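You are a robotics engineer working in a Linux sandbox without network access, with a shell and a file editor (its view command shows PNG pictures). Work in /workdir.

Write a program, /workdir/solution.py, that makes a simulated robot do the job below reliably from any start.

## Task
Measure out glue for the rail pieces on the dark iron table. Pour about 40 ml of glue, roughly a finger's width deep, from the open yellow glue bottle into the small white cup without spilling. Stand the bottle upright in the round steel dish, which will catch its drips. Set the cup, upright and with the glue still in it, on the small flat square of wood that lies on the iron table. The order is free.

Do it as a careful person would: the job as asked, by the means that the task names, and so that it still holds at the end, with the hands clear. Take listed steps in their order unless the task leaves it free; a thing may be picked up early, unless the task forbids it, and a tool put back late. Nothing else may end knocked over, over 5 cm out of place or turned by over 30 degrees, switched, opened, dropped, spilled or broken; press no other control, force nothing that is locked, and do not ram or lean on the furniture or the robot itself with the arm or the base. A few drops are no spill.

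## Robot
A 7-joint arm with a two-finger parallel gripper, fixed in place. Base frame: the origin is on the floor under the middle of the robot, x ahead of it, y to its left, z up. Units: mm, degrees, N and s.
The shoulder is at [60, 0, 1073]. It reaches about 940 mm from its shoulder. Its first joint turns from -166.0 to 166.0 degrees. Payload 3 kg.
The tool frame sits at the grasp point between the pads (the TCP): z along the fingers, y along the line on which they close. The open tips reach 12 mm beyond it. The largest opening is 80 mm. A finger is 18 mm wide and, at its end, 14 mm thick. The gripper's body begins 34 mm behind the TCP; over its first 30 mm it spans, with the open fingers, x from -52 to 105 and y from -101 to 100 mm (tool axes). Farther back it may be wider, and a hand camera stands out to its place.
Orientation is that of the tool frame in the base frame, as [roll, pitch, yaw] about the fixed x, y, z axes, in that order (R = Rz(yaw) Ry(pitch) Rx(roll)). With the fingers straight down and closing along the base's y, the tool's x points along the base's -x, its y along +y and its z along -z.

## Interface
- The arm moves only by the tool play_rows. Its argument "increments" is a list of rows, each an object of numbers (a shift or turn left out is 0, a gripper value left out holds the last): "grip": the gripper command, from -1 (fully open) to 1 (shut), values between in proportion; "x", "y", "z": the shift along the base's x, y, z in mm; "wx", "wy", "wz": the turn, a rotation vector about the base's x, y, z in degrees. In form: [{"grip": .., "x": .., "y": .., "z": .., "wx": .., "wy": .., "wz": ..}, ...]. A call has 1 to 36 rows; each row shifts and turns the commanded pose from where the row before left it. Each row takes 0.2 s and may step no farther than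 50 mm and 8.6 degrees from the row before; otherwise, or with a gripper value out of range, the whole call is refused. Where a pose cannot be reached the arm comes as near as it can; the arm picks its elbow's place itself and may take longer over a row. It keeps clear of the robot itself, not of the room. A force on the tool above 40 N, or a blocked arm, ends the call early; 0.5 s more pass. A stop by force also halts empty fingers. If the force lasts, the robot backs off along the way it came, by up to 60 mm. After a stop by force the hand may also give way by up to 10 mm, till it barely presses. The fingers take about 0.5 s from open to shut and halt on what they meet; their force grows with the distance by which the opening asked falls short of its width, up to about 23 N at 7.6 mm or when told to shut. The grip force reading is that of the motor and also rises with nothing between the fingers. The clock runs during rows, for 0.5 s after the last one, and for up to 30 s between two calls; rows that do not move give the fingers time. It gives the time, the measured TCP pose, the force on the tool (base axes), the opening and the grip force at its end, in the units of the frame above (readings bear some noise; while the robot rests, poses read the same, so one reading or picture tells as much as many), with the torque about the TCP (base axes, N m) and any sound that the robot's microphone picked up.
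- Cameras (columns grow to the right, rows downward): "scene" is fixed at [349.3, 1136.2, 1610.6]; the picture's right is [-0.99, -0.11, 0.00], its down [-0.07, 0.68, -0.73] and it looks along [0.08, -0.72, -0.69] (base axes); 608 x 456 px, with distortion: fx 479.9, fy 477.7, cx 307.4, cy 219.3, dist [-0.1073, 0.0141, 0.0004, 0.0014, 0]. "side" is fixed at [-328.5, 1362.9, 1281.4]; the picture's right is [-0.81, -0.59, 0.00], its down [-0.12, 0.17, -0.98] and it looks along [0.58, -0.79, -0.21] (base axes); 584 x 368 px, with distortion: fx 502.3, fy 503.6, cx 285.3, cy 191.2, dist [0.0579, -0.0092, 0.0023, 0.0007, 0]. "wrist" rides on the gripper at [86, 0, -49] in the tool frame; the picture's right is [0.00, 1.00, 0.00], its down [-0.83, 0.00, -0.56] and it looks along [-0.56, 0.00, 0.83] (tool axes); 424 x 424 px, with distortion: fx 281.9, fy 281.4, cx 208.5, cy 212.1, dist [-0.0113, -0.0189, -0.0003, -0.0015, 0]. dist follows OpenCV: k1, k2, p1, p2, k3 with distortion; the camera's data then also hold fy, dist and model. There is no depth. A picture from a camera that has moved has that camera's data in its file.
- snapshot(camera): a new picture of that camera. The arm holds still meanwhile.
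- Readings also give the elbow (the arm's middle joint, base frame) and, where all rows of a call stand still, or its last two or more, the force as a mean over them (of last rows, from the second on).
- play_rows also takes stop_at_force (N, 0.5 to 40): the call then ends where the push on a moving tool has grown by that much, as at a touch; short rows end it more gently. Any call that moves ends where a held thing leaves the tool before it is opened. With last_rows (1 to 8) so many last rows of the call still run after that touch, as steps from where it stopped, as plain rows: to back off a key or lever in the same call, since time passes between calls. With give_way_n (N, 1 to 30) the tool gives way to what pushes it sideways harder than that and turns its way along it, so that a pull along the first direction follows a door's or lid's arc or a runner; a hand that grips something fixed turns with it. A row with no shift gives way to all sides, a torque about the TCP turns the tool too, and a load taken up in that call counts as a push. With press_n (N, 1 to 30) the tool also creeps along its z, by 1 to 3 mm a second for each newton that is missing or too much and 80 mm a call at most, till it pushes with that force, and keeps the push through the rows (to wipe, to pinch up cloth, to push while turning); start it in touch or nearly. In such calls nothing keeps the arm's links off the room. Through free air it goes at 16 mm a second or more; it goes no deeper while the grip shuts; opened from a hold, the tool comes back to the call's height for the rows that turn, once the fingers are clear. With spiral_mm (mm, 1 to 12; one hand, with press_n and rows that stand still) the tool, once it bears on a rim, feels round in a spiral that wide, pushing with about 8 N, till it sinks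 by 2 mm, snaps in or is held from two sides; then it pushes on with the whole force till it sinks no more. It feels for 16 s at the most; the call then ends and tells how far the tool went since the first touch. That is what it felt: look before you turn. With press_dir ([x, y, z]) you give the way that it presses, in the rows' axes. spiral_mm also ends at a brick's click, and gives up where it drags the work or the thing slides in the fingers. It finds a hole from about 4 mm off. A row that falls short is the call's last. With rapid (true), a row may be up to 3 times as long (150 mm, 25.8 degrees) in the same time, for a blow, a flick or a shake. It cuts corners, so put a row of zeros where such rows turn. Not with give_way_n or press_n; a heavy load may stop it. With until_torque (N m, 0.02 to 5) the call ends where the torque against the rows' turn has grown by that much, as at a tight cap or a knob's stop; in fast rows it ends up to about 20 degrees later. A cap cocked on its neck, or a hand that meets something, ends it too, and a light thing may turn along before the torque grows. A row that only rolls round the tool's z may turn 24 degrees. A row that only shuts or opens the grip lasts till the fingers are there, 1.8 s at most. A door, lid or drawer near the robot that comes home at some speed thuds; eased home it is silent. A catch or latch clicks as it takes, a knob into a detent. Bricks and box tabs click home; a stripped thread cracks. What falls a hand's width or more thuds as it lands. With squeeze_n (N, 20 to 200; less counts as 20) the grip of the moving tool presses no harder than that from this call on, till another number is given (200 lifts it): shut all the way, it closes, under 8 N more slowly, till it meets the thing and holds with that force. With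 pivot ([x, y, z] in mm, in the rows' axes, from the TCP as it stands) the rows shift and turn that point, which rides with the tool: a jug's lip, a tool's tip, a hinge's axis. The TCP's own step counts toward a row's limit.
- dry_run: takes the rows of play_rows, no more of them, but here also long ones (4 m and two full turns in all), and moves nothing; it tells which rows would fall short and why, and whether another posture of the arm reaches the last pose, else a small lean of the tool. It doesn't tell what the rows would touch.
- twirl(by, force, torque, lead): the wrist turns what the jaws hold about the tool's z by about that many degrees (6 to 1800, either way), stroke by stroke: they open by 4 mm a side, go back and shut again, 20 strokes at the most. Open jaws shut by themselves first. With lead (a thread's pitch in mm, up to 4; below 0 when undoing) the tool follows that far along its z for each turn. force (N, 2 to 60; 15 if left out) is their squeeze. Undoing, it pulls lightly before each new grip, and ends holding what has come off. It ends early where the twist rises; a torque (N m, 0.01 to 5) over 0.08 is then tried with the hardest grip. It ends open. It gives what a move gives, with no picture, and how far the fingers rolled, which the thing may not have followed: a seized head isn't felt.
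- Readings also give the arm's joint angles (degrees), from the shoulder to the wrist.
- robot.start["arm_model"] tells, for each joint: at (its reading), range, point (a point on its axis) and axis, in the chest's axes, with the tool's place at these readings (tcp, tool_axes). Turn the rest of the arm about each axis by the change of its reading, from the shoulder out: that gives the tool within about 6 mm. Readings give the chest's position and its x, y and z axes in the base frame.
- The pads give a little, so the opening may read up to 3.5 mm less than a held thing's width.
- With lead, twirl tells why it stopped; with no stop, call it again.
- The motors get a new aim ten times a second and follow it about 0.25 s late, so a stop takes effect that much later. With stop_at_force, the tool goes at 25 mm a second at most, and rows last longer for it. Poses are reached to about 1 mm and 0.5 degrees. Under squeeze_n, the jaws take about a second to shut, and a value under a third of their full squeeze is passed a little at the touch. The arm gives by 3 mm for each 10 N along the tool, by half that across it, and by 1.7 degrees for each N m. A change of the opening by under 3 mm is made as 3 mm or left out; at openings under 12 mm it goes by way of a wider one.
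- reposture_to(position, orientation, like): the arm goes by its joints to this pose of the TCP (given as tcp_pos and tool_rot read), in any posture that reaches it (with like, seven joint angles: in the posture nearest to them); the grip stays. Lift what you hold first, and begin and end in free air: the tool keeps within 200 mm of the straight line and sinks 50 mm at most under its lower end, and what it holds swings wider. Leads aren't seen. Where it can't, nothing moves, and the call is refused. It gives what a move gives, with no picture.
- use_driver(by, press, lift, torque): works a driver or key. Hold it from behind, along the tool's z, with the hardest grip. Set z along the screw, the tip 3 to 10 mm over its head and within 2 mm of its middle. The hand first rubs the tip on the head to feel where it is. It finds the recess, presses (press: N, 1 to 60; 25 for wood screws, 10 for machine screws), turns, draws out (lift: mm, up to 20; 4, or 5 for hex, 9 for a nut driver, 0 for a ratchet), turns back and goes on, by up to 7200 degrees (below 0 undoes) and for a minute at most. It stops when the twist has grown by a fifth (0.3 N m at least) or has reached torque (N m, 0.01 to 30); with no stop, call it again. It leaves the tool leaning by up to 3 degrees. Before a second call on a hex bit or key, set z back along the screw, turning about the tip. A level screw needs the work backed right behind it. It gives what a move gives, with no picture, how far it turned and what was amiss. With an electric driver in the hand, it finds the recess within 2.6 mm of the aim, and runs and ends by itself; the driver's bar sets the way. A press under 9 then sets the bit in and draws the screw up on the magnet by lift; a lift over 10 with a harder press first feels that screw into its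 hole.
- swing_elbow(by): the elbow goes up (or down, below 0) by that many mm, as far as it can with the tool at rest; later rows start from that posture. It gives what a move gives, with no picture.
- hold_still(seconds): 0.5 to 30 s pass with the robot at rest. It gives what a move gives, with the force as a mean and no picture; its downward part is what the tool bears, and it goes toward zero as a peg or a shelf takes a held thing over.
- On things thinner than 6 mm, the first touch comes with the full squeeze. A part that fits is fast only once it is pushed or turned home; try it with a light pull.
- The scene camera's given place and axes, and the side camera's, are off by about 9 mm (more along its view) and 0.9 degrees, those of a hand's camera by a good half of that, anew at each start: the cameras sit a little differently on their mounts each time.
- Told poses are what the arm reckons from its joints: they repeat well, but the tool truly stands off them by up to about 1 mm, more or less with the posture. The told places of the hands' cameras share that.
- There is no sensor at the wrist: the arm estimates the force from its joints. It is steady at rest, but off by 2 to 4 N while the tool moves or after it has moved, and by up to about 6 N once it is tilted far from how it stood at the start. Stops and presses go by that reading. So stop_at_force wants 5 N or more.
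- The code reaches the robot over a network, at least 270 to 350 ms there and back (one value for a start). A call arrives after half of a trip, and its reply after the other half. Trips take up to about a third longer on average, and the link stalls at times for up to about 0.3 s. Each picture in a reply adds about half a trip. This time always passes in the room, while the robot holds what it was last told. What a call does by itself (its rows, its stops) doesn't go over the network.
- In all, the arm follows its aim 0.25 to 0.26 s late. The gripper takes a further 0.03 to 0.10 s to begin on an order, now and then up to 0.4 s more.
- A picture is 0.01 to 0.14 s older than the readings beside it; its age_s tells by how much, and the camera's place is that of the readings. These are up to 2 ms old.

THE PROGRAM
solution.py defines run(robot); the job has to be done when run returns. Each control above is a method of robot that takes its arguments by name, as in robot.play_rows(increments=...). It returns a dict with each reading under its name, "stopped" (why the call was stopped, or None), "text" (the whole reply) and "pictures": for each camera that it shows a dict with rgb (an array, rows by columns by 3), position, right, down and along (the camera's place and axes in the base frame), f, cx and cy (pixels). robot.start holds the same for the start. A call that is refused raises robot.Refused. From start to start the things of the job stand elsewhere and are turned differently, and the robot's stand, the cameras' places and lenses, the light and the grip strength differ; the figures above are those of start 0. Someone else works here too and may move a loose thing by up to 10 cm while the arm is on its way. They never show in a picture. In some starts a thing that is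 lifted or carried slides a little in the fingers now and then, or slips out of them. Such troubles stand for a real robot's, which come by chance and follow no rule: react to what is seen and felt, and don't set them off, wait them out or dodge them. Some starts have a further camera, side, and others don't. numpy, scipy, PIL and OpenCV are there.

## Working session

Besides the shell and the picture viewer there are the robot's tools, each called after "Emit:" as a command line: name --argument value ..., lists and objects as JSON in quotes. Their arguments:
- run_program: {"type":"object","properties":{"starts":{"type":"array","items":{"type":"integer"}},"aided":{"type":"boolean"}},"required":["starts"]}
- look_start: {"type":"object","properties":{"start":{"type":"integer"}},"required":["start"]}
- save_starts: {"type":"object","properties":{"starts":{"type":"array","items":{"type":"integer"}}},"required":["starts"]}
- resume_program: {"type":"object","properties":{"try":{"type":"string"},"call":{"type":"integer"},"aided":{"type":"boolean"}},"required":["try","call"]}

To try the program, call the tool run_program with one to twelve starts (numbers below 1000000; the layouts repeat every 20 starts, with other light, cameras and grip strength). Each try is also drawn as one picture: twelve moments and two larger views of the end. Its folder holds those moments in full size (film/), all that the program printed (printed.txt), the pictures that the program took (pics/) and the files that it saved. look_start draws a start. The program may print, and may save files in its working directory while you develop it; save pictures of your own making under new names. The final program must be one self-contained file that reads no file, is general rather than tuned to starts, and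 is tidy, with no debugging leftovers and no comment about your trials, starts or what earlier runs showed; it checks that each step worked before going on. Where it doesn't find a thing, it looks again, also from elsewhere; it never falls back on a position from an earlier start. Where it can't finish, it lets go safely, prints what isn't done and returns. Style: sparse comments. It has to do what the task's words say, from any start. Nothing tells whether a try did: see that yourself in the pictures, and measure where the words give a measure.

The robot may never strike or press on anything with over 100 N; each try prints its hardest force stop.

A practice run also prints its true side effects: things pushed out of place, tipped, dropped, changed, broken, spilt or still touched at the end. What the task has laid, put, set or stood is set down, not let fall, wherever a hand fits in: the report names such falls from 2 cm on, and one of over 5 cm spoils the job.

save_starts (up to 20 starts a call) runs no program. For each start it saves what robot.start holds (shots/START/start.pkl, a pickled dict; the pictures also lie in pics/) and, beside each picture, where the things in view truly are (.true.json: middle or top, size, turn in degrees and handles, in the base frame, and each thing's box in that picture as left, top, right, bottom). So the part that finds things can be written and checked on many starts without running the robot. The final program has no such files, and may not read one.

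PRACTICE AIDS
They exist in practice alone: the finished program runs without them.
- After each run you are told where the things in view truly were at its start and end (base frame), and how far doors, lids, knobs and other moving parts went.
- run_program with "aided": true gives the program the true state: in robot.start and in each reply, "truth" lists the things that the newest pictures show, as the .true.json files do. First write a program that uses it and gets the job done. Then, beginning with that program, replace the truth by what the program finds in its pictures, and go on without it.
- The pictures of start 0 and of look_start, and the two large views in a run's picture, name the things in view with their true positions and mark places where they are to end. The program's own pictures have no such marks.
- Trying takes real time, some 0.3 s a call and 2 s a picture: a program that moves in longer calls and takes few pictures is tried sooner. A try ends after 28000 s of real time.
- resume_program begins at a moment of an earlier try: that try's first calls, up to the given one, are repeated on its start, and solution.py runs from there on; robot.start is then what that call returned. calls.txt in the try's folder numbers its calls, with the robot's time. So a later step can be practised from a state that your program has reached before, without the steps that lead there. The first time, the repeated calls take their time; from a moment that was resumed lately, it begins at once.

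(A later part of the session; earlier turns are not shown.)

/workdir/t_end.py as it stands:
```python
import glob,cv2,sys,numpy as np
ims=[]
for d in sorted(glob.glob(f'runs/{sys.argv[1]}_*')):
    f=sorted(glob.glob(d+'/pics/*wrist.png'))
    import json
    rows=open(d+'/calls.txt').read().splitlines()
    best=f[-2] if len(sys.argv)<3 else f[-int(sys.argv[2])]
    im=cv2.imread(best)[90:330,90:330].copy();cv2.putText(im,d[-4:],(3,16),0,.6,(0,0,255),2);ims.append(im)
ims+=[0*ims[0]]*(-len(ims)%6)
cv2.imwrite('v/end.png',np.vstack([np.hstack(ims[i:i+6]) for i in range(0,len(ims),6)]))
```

Emit:
run_program --starts '[4201,4202,4203,4206,4207,4208,4210,4215,4216,4219,4212,4214]'

```text
start 4201: the program ran to its end; ended at 208 s after 149 calls; force stops 0; side effects: none; picture: runs/052_start4201/film.png
truly, at the start (base frame, mm): glue bottle middle [764.0, -305.0, 944.0], turned -128.0 degrees; glue cup middle [660.0, -215.0, 886.0], turned 134.0 degrees; steel parts dish middle [701.0, 30.0, 881.0], turned 70.0 degrees; rail offcut middle [500.0, -29.0, 870.0], turned -88.0 degrees
truly, at the end (base frame, mm): glue bottle middle [702.0, 24.0, 958.0], turned -36.0 degrees; glue cup middle [500.0, -29.0, 906.0], turned 134.0 degrees; steel parts dish middle [701.0, 30.0, 881.0], turned 70.0 degrees; rail offcut middle [500.0, -29.0, 870.0], turned -88.0 degrees; red nozzle cover middle [561.0, -387.0, 907.0], turned 45.0 degrees; fence middle [640.0, -348.0, 891.0], slid to 0.0 (shut -920.0, open 570.0); nozzle cap middle [561.0, -387.0, 886.0], turned 45.0 degrees
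truly, parts that move: upper right bar clamp tail stop slides from -337 (shut) to 180 (open) mm: 0 at the start, 0 to 0 on the way, 0 at the end; fence slides from -920 (shut) to 570 (open) mm: 0 at the start, 0 to 0 on the way, 0 at the end; upper right bar clamp pull pin slides from 0 (shut) to 7 (open) mm: -0 at the start, -0 to -0 on the way, -0 at the end; fence lock lever turns from 0 (shut) to 75 (open) degrees: -0 at the start, -0 to -0 on the way, -0 at the end; middle bar clamp tail stop slides from -337 (shut) to 180 (open) mm: 0 at the start, 0 to 0 on the way, 0 at the end
Done, with about 39 ml in the cup.

start 4202: the program ran to its end; ended at 232 s after 163 calls; force stops 0; side effects: none; picture: runs/052_start4202/film.png
truly, at the start (base frame, mm): glue bottle middle [848.0, 370.0, 944.0], turned -179.0 degrees; glue cup middle [635.0, 406.0, 886.0], turned -64.0 degrees; steel parts dish middle [542.0, 595.0, 881.0], turned 87.0 degrees; rail offcut middle [443.0, 421.0, 870.0], turned -101.0 degrees
truly, at the end (base frame, mm): glue bottle middle [542.0, 601.0, 958.0], turned -168.0 degrees; glue cup middle [444.0, 423.0, 906.0], turned -74.0 degrees; steel parts dish middle [542.0, 595.0, 881.0], turned 87.0 degrees; rail offcut middle [443.0, 421.0, 870.0], turned -101.0 degrees; fence middle [699.0, 256.0, 891.0], slid to 0.0 (shut -920.0, open 570.0)
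truly, parts that move: upper right bar clamp tail stop slides from -337 (shut) to 180 (open) mm: 0 at the start, 0 to 0 on the way, 0 at the end; fence slides from -920 (shut) to 570 (open) mm: 0 at the start, 0 to 0 on the way, 0 at the end; upper right bar clamp pull pin slides from 0 (shut) to 7 (open) mm: -0 at the start, -0 to -0 on the way, -0 at the end; middle bar clamp pull pin slides from 0 (shut) to 7 (open) mm: -0 at the start, -0 to -0 on the way, -0 at the end; fence lock lever turns from 0 (shut) to 75 (open) degrees: -0 at the start, -0 to -0 on the way, -0 at the end; middle bar clamp tail stop slides from -337 (shut) to 180 (open) mm: 0 at the start, 0 to 0 on the way, 0 at the end; right bar clamp pull pin slides from 0 (shut) to 7 (open) mm: -0 at the start, -0 to -0 on the way, -0 at the end; right bar clamp tail stop slides from -337 (shut) to 180 (open) mm: 0 at the start, 0 to 0 on the way, 0 at the end
Trying again: lost sight of the bottle.
Done, with about 43 ml in the cup.

start 4203: the program ran to its end; ended at 229 s after 155 calls; force stops 0; side effects: none; picture: runs/052_start4203/film.png
truly, at the start (base frame, mm): glue bottle middle [787.0, -329.0, 944.0], turned 84.0 degrees; glue cup middle [700.0, -255.0, 886.0], turned 110.0 degrees; steel parts dish middle [699.0, 95.0, 881.0], turned 123.0 degrees; rail offcut middle [577.0, -112.0, 870.0], turned -144.0 degrees
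truly, at the end (base frame, mm): glue bottle middle [698.0, 94.0, 958.0], turned 153.0 degrees; glue cup middle [580.0, -111.0, 906.0], turned 73.0 degrees; steel parts dish middle [699.0, 95.0, 881.0], turned 123.0 degrees; rail offcut middle [577.0, -112.0, 870.0], turned -144.0 degrees; fence middle [640.0, -348.0, 891.0], slid to 0.0 (shut -920.0, open 570.0); upper right bar clamp tail stop middle [917.0, -331.0, 986.0], slid to 0.0 (shut -337.0, open 180.0); oil jar lid middle [849.0, -120.0, 865.0], turned 45.0 degrees
truly, parts that move: upper right bar clamp tail stop slides from -337 (shut) to 180 (open) mm: 0 at the start, 0 to 0 on the way, 0 at the end; fence slides from -920 (shut) to 570 (open) mm: 0 at the start, 0 to 0 on the way, 0 at the end; upper right bar clamp pull pin slides from 0 (shut) to 7 (open) mm: -0 at the start, -0 to -0 on the way, -0 at the end; middle bar clamp pull pin slides from 0 (shut) to 7 (open) mm: -0 at the start, -0 to -0 on the way, -0 at the end; middle bar clamp tail stop slides from -337 (shut) to 180 (open) mm: 0 at the start, 0 to 0 on the way, 0 at the end; right bar clamp pull pin slides from 0 (shut) to 7 (open) mm: -0 at the start, -0 to -0 on the way, -0 at the end; right bar clamp tail stop slides from -337 (shut) to 180 (open) mm: 0 at the start, 0 to 0 on the way, 0 at the end; fence lock lever turns from 0 (shut) to 75 (open) degrees: -0 at the start, -0 to -0 on the way, -0 at the end
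Trying again: lost sight of the cup.
Done, with about 44 ml in the cup.

start 4206: the program ran to its end; ended at 202 s after 157 calls; force stops 0; side effects: none; picture: runs/052_start4206/film.png
truly, at the start (base frame, mm): glue bottle middle [867.0, 372.0, 944.0], turned 154.0 degrees; glue cup middle [427.0, 498.0, 886.0], turned 74.0 degrees; steel parts dish middle [588.0, 550.0, 881.0], turned 90.0 degrees; rail offcut middle [472.0, 375.0, 870.0], turned 63.0 degrees
truly, at the end (base frame, mm): glue bottle middle [592.0, 543.0, 958.0], turned -175.0 degrees; glue cup middle [474.0, 376.0, 906.0], turned 52.0 degrees; steel parts dish middle [588.0, 550.0, 881.0], turned 90.0 degrees; rail offcut middle [472.0, 375.0, 870.0], turned 63.0 degrees; red nozzle cover middle [720.0, 173.0, 907.0], turned 90.0 degrees; fence middle [749.0, 256.0, 891.0], slid to 0.0 (shut -920.0, open 570.0); nozzle cap middle [720.0, 173.0, 886.0], turned 90.0 degrees
truly, parts that move: upper right bar clamp tail stop slides from -337 (shut) to 180 (open) mm: 0 at the start, 0 to 0 on the way, 0 at the end; fence slides from -920 (shut) to 570 (open) mm: 0 at the start, 0 to 0 on the way, 0 at the end; upper right bar clamp pull pin slides from 0 (shut) to 7 (open) mm: -0 at the start, -0 to -0 on the way, -0 at the end; middle bar clamp pull pin slides from 0 (shut) to 7 (open) mm: -0 at the start, -0 to -0 on the way, -0 at the end; middle bar clamp tail stop slides from -337 (shut) to 180 (open) mm: 0 at the start, 0 to 0 on the way, 0 at the end; fence lock lever turns from 0 (shut) to 75 (open) degrees: -0 at the start, -0 to -0 on the way, -0 at the end
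Done, with about 41 ml in the cup.

start 4207: the program ran to its end; ended at 230 s after 156 calls; force stops 0; side effects: none; picture: runs/052_start4207/film.png
truly, at the start (base frame, mm): glue bottle middle [811.0, 163.0, 944.0], turned 122.0 degrees; glue cup middle [717.0, 370.0, 886.0], turned 94.0 degrees; steel parts dish middle [551.0, 468.0, 881.0], turned -97.0 degrees; rail offcut middle [406.0, 570.0, 870.0], turned -9.0 degrees; red nozzle cover middle [720.0, 173.0, 907.0], turned 90.0 degrees; nozzle cap middle [720.0, 173.0, 886.0], turned 90.0 degrees
truly, at the end (base frame, mm): glue bottle middle [557.0, 468.0, 958.0], turned -136.0 degrees; glue cup middle [407.0, 571.0, 906.0], turned 95.0 degrees; steel parts dish middle [551.0, 468.0, 881.0], turned -97.0 degrees; rail offcut middle [406.0, 570.0, 870.0], turned -9.0 degrees
truly, parts that move: fence slides from -920 (shut) to 570 (open) mm: 0 at the start, 0 to 0 on the way, 0 at the end; middle bar clamp pull pin slides from 0 (shut) to 7 (open) mm: -0 at the start, -0 to -0 on the way, -0 at the end; upper right bar clamp pull pin slides from 0 (shut) to 7 (open) mm: -0 at the start, -0 to -0 on the way, -0 at the end; upper right bar clamp tail stop slides from -337 (shut) to 180 (open) mm: 0 at the start, 0 to 0 on the way, 0 at the end; middle bar clamp tail stop slides from -337 (shut) to 180 (open) mm: 0 at the start, 0 to 0 on the way, 0 at the end; fence lock lever turns from 0 (shut) to 75 (open) degrees: -0 at the start, -0 to -0 on the way, -0 at the end
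Done, with about 41 ml in the cup.

start 4208: the program ran to its end; ended at 192 s after 147 calls; force stops 0; side effects: none; picture: runs/052_start4208/film.png
truly, at the start (base frame, mm): glue bottle middle [714.0, 372.0, 944.0], turned 69.0 degrees; glue cup middle [581.0, 356.0, 886.0], turned 105.0 degrees; steel parts dish middle [397.0, 571.0, 881.0], turned 51.0 degrees; rail offcut middle [429.0, 385.0, 870.0], turned -86.0 degrees; red nozzle cover middle [670.0, 173.0, 907.0], turned 90.0 degrees; nozzle cap middle [670.0, 173.0, 886.0], turned 90.0 degrees; middle bar clamp pull pin middle [873.0, 52.0, 964.0], slid to -0.0 (shut 0.0, open 7.0); fence middle [699.0, 256.0, 891.0], slid to -0.0 (shut -920.0, open 570.0); middle bar clamp tail stop middle [882.0, 52.0, 912.0], slid to 0.0 (shut -337.0, open 180.0)
truly, at the end (base frame, mm): glue bottle middle [394.0, 571.0, 958.0], turned 51.0 degrees; glue cup middle [431.0, 387.0, 906.0], turned 70.0 degrees; steel parts dish middle [397.0, 571.0, 881.0], turned 51.0 degrees; rail offcut middle [429.0, 385.0, 870.0], turned -86.0 degrees
truly, parts that move: middle bar clamp pull pin slides from 0 (shut) to 7 (open) mm: -0 at the start, -0 to -0 on the way, -0 at the end; fence slides from -920 (shut) to 570 (open) mm: -0 at the start, -0 to -0 on the way, -0 at the end; middle bar clamp tail stop slides from -337 (shut) to 180 (open) mm: 0 at the start, 0 to 0 on the way, 0 at the end; upper right bar clamp tail stop slides from -337 (shut) to 180 (open) mm: 0 at the start, 0 to 0 on the way, 0 at the end; upper right bar clamp pull pin slides from 0 (shut) to 7 (open) mm: -0 at the start, -0 to -0 on the way, -0 at the end; fence lock lever turns from 0 (shut) to 75 (open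) degrees: -0 at the start, -0 to -0 on the way, -0 at the end
Done, with about 43 ml in the cup.

start 4210: the program ran to its end; ended at 283 s after 196 calls; force stops 0; side effects: none; picture: runs/052_start4210/film.png
truly, at the start (base frame, mm): glue bottle middle [694.0, -248.0, 944.0], turned -100.0 degrees; glue cup middle [659.0, -69.0, 886.0], turned 154.0 degrees; steel parts dish middle [721.0, 110.0, 881.0], turned 29.0 degrees; rail offcut middle [554.0, 49.0, 870.0], turned -30.0 degrees
truly, at the end (base frame, mm): glue bottle middle [720.0, 112.0, 958.0], turned -151.0 degrees; glue cup middle [555.0, 53.0, 906.0], turned 157.0 degrees; steel parts dish middle [721.0, 110.0, 881.0], turned 29.0 degrees; rail offcut middle [554.0, 49.0, 870.0], turned -30.0 degrees
truly, parts that move: upper right bar clamp tail stop slides from -337 (shut) to 180 (open) mm: 0 at the start, 0 to 0 on the way, 0 at the end; fence slides from -920 (shut) to 570 (open) mm: 0 at the start, 0 to 0 on the way, -0 at the end; upper right bar clamp pull pin slides from 0 (shut) to 7 (open) mm: -0 at the start, -0 to -0 on the way, -0 at the end; middle bar clamp pull pin slides from 0 (shut) to 7 (open) mm: -0 at the start, -0 to -0 on the way, -0 at the end; fence lock lever turns from 0 (shut) to 75 (open) degrees: -0 at the start, -0 to -0 on the way, -0 at the end; middle bar clamp tail stop slides from -337 (shut) to 180 (open) mm: 0 at the start, 0 to 0 on the way, 0 at the end
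Trying again: a move was stopped: stopped in row 9: the held thing left the tool; the commanded pose is now the measured one.
Trying again: a move was stopped: stopped in row 7: the held thing left the tool; the commanded pose is now the measured one.
Done, with about 42 ml in the cup.

start 4215: the program ran to its end; ended at 180 s after 143 calls; force stops 0; side effects: none; picture: runs/052_start4215/film.png
truly, at the start (base frame, mm): glue bottle middle [706.0, -255.0, 944.0], turned -151.0 degrees; glue cup middle [642.0, -124.0, 886.0], turned 144.0 degrees; steel parts dish middle [695.0, 120.0, 881.0], turned 37.0 degrees; rail offcut middle [485.0, -16.0, 870.0], turned -36.0 degrees; red nozzle cover middle [561.0, -387.0, 907.0], turned 45.0 degrees; fence middle [640.0, -348.0, 891.0], slid to 0.0 (shut -920.0, open 570.0)
truly, at the end (base frame, mm): glue bottle middle [696.0, 119.0, 958.0], turned 161.0 degrees; glue cup middle [486.0, -14.0, 906.0], turned 147.0 degrees; steel parts dish middle [695.0, 119.0, 881.0], turned 37.0 degrees; rail offcut middle [485.0, -16.0, 870.0], turned -36.0 degrees
truly, parts that move: fence slides from -920 (shut) to 570 (open) mm: 0 at the start, 0 to 0 on the way, 0 at the end; upper right bar clamp tail stop slides from -337 (shut) to 180 (open) mm: 0 at the start, 0 to 0 on the way, 0 at the end; upper right bar clamp pull pin slides from 0 (shut) to 7 (open) mm: -0 at the start, -0 to -0 on the way, -0 at the end; fence lock lever turns from 0 (shut) to 75 (open) degrees: -0 at the start, -0 to -0 on the way, -0 at the end; middle bar clamp tail stop slides from -337 (shut) to 180 (open) mm: 0 at the start, 0 to 0 on the way, 0 at the end
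Done, with about 44 ml in the cup.

start 4216: the program ran to its end; ended at 212 s after 148 calls; force stops 0; side effects: none; picture: runs/052_start4216/film.png
truly, at the start (base frame, mm): glue bottle middle [322.0, 783.0, 944.0], turned -111.0 degrees; glue cup middle [212.0, 651.0, 886.0], turned -83.0 degrees; steel parts dish middle [-11.0, 697.0, 881.0], turned 131.0 degrees; rail offcut middle [89.0, 540.0, 870.0], turned 38.0 degrees
truly, at the end (base frame, mm): glue bottle middle [-11.0, 697.0, 958.0], turned -30.0 degrees; glue cup middle [86.0, 545.0, 906.0], turned -80.0 degrees; steel parts dish middle [-11.0, 697.0, 881.0], turned 131.0 degrees; rail offcut middle [89.0, 540.0, 870.0], turned 38.0 degrees; red nozzle cover middle [387.0, 561.0, 907.0], turned 135.0 degrees; fence middle [348.0, 640.0, 891.0], slid to 0.0 (shut -920.0, open 570.0); nozzle cap middle [387.0, 561.0, 886.0], turned 135.0 degrees
truly, parts that move: upper right bar clamp tail stop slides from -337 (shut) to 180 (open) mm: 0 at the start, 0 to 0 on the way, 0 at the end; fence slides from -920 (shut) to 570 (open) mm: 0 at the start, 0 to 0 on the way, 0 at the end; upper right bar clamp pull pin slides from 0 (shut) to 7 (open) mm: -0 at the start, -0 to -0 on the way, -0 at the end; middle bar clamp pull pin slides from 0 (shut) to 7 (open) mm: -0 at the start, -0 to -0 on the way, -0 at the end; fence lock lever turns from 0 (shut) to 75 (open) degrees: -0 at the start, -0 to -0 on the way, -0 at the end; middle bar clamp tail stop slides from -337 (shut) to 180 (open) mm: 0 at the start, 0 to 0 on the way, 0 at the end
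Done, with about 37 ml in the cup.

start 4219: the program ran to its end; ended at 249 s after 185 calls; force stops 0; side effects: none; picture: runs/052_start4219/film.png
truly, at the start (base frame, mm): glue bottle middle [799.0, -357.0, 944.0], turned -39.0 degrees; glue cup middle [685.0, -200.0, 886.0], turned 73.0 degrees; steel parts dish middle [696.0, 68.0, 881.0], turned -149.0 degrees; rail offcut middle [489.0, -30.0, 870.0], turned -60.0 degrees
truly, at the end (base frame, mm): glue bottle middle [698.0, 68.0, 958.0], turned 57.0 degrees; glue cup middle [490.0, -28.0, 906.0], turned 74.0 degrees; steel parts dish middle [696.0, 68.0, 881.0], turned -149.0 degrees; rail offcut middle [489.0, -30.0, 870.0], turned -60.0 degrees; red nozzle cover middle [560.0, -387.0, 907.0], turned 45.0 degrees; fence middle [640.0, -348.0, 891.0], slid to 0.0 (shut -920.0, open 570.0); nozzle cap middle [560.0, -387.0, 886.0], turned 45.0 degrees
truly, parts that move: upper right bar clamp tail stop slides from -337 (shut) to 180 (open) mm: 0 at the start, 0 to 0 on the way, 0 at the end; fence slides from -920 (shut) to 570 (open) mm: 0 at the start, 0 to 0 on the way, 0 at the end; upper right bar clamp pull pin slides from 0 (shut) to 7 (open) mm: -0 at the start, -0 to -0 on the way, -0 at the end; middle bar clamp pull pin slides from 0 (shut) to 7 (open) mm: -0 at the start, -0 to -0 on the way, -0 at the end; fence lock lever turns from 0 (shut) to 75 (open) degrees: -0 at the start, -0 to -0 on the way, -0 at the end; middle bar clamp tail stop slides from -337 (shut) to 180 (open) mm: 0 at the start, 0 to 0 on the way, 0 at the end
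Trying again: a move was stopped: stopped in row 7: the held thing left the tool; the commanded pose is now the measured one.
Done, with about 42 ml in the cup.

start 4212: the program ran to its end; ended at 292 s after 206 calls; force stops 0; side effects: none; picture: runs/052_start4212/film.png
truly, at the start (base frame, mm): glue bottle middle [572.0, 414.0, 944.0], turned 16.0 degrees; glue cup middle [687.0, 419.0, 886.0], turned -107.0 degrees; steel parts dish middle [434.0, 580.0, 881.0], turned 117.0 degrees; rail offcut middle [447.0, 385.0, 870.0], turned -5.0 degrees; fence lock lever middle [197.0, 256.0, 777.0], turned to -0.0 degrees (shut 0.0, open 75.0); red nozzle cover middle [670.0, 173.0, 907.0], turned 90.0 degrees
truly, at the end (base frame, mm): glue bottle middle [431.0, 585.0, 958.0], turned 3.0 degrees; glue cup middle [446.0, 385.0, 906.0], turned -118.0 degrees; steel parts dish middle [434.0, 580.0, 881.0], turned 117.0 degrees; rail offcut middle [447.0, 385.0, 870.0], turned -5.0 degrees
truly, parts that move: fence lock lever turns from 0 (shut) to 75 (open) degrees: -0 at the start, -0 to -0 on the way, -0 at the end; upper right bar clamp tail stop slides from -337 (shut) to 180 (open) mm: 0 at the start, 0 to 0 on the way, 0 at the end; fence slides from -920 (shut) to 570 (open) mm: 0 at the start, 0 to 0 on the way, -0 at the end; upper right bar clamp pull pin slides from 0 (shut) to 7 (open) mm: -0 at the start, -0 to -0 on the way, -0 at the end; middle bar clamp tail stop slides from -337 (shut) to 180 (open) mm: 0 at the start, 0 to 0 on the way, 0 at the end; middle bar clamp pull pin slides from 0 (shut) to 7 (open) mm: -0 at the start, -0 to -0 on the way, -0 at the end
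Trying again: there is no clear way for the cup to the wood.
Trying again: there is nowhere to put the cup.
Done, with about 42 ml in the cup.

start 4214: the program ran to its end; ended at 222 s after 162 calls; force stops 0; side effects: none; picture: runs/052_start4214/film.png
truly, at the start (base frame, mm): glue bottle middle [764.0, 154.0, 944.0], turned 124.0 degrees; glue cup middle [677.0, 434.0, 886.0], turned 21.0 degrees; steel parts dish middle [500.0, 570.0, 881.0], turned 90.0 degrees; rail offcut middle [501.0, 369.0, 870.0], turned 15.0 degrees; fence lock lever middle [197.0, 256.0, 777.0], turned to -0.0 degrees (shut 0.0, open 75.0)
truly, at the end (base frame, mm): glue bottle middle [494.0, 575.0, 958.0], turned -148.0 degrees; glue cup middle [501.0, 370.0, 906.0], turned 165.0 degrees; steel parts dish middle [500.0, 570.0, 881.0], turned 90.0 degrees; rail offcut middle [501.0, 369.0, 870.0], turned 15.0 degrees; fence middle [699.0, 256.0, 891.0], slid to 0.0 (shut -920.0, open 570.0); upper right bar clamp tail stop middle [882.0, 464.0, 986.0], slid to 0.0 (shut -337.0, open 180.0)
truly, parts that move: fence lock lever turns from 0 (shut) to 75 (open) degrees: -0 at the start, -0 to -0 on the way, -0 at the end; upper right bar clamp tail stop slides from -337 (shut) to 180 (open) mm: 0 at the start, 0 to 0 on the way, 0 at the end; fence slides from -920 (shut) to 570 (open) mm: 0 at the start, 0 to 0 on the way, 0 at the end; upper right bar clamp pull pin slides from 0 (shut) to 7 (open) mm: -0 at the start, -0 to -0 on the way, -0 at the end; middle bar clamp pull pin slides from 0 (shut) to 7 (open) mm: -0 at the start, -0 to -0 on the way, -0 at the end; middle bar clamp tail stop slides from -337 (shut) to 180 (open) mm: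 0 at the start, 0 to 0 on the way, 0 at the end
Done, with about 40 ml in the cup.
```

```bash
cd /workdir && cat src/*.py | diff - solution.py && cmp solution.py keep_051.py && echo same && python t_end.py 052 3
```

```text
same
```

View /workdir/v/end.png

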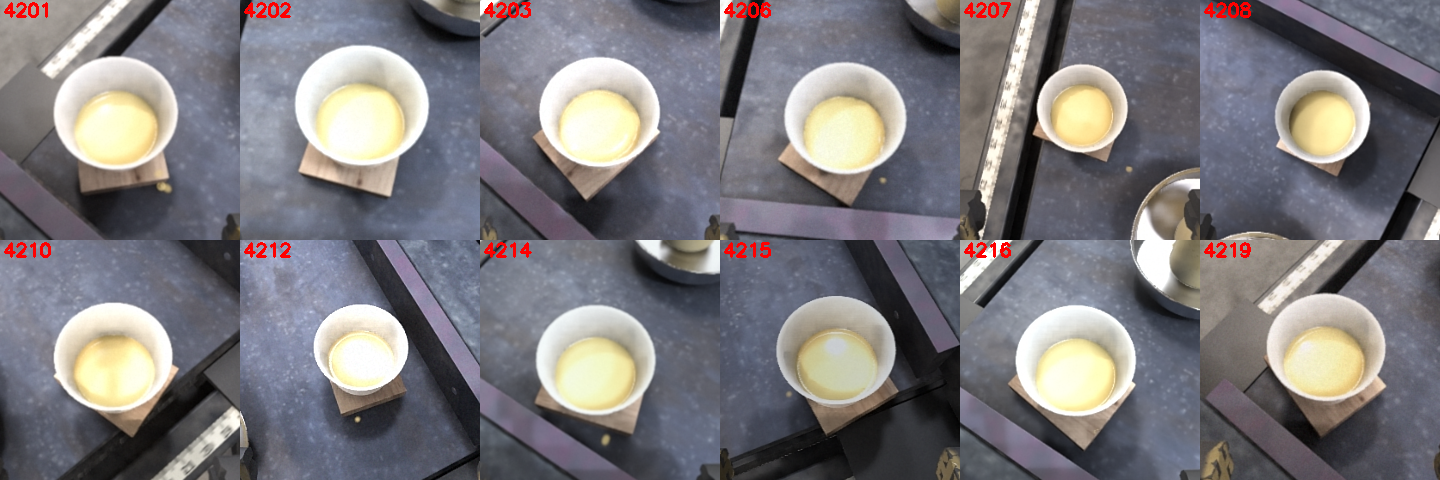

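View /workdir/runs/052_start4212/film.png

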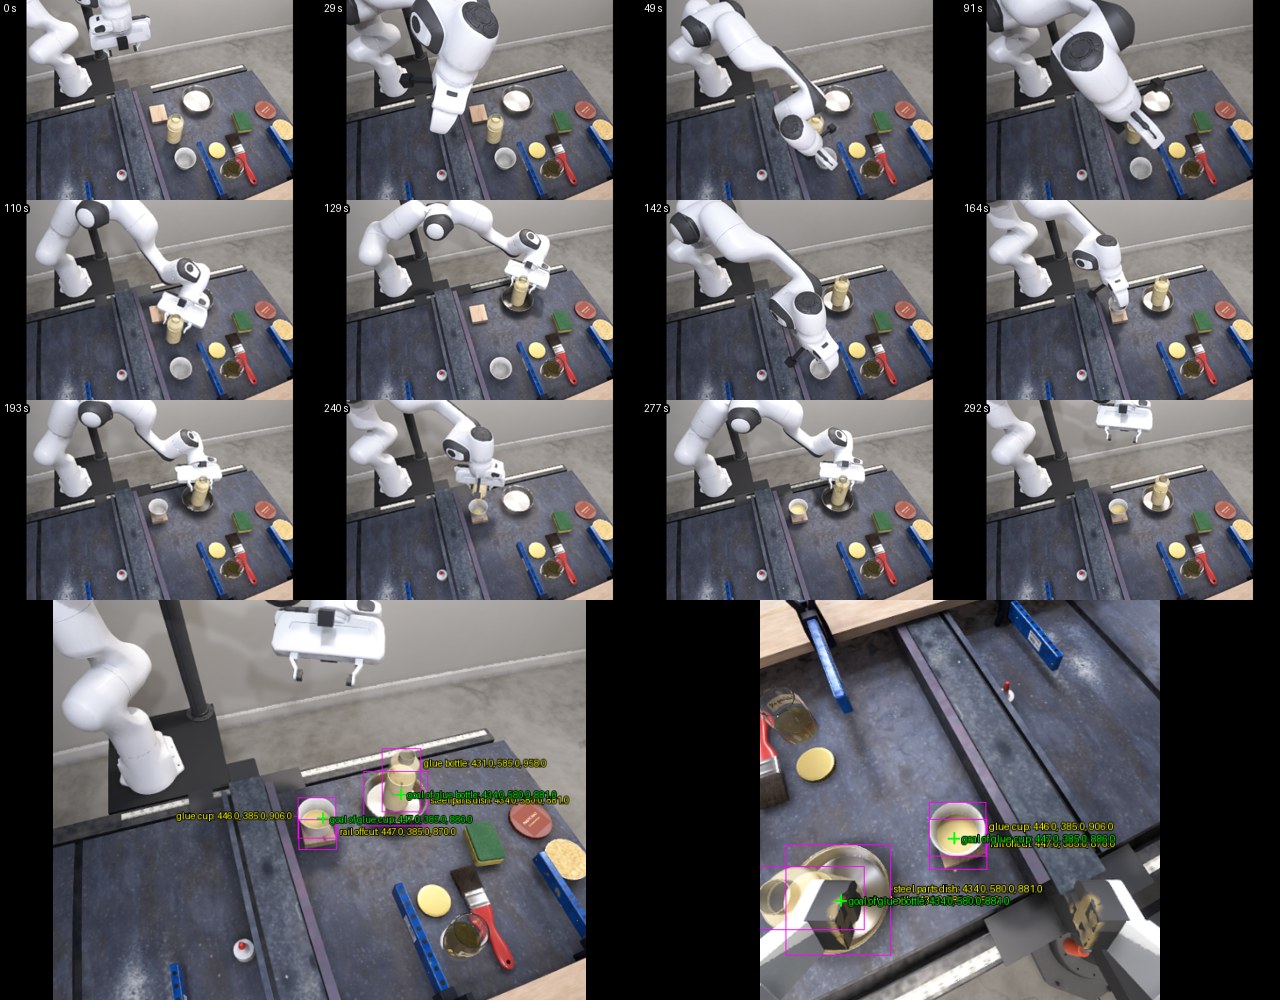

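View /workdir/runs/052_start4210/film.png

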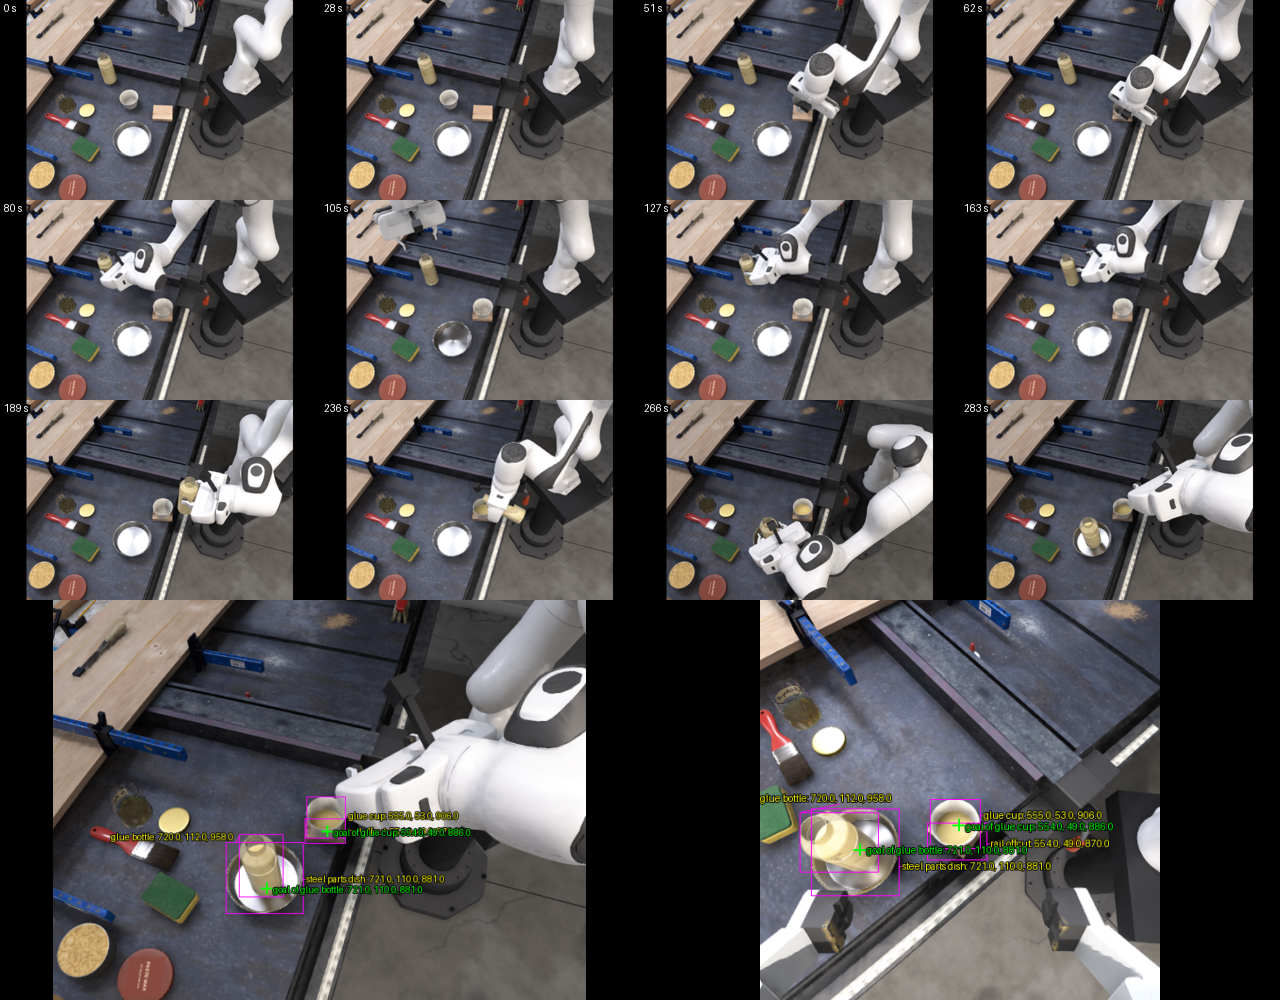

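```bash
cd /workdir && python -c "import solution" && echo imports && awk 'length>120' solution.py | wc -l; grep -nE "\bopen\(|pickle|truth|sleep|TODO|debug" solution.py; grep -n "print(" solution.py; grep -ciE "#.*(trial|start [0-9]|earlier run)" solution.py; cmp solution.py runs/052_start4210/solution.py && cmp solution.py runs/051_start4100/solution.py && echo "tested file is the final file"; cat runs/05[12]_*/printed.txt | cut -c1-95 | sed 's/row [0-9]*/row N/' | sort | uniq -c
```

```text
imports
0
1611:                print(f"Trying again: {trouble}.")
1635:        print(f"Giving up: {trouble}.")
1638:    print("Not done: " + "; ".join(undone) + "." if undone else f"Done, with about {job.poured:.0f} ml in the cup.")
0
tested file is the final file
      1 Done, with about 37 ml in the cup.
      1 Done, with about 38 ml in the cup.
      2 Done, with about 39 ml in the cup.
      2 Done, with about 40 ml in the cup.
      5 Done, with about 41 ml in the cup.
      3 Done, with about 42 ml in the cup.
      5 Done, with about 43 ml in the cup.
      4 Done, with about 44 ml in the cup.
      1 Done, with about 45 ml in the cup.
      4 Trying again: a move was stopped: stopped in row N: the held thing left the tool; the commanded
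      1 Trying again: lost sight of the bottle.
      1 Trying again: lost sight of the cup.
      1 Trying again: the cup did not come to stand where it should.
      2 Trying again: there is no clear way for the cup to the wood.
      1 Trying again: there is no clear way to the cup.
      1 Trying again: there is nowhere to put the cup.
```

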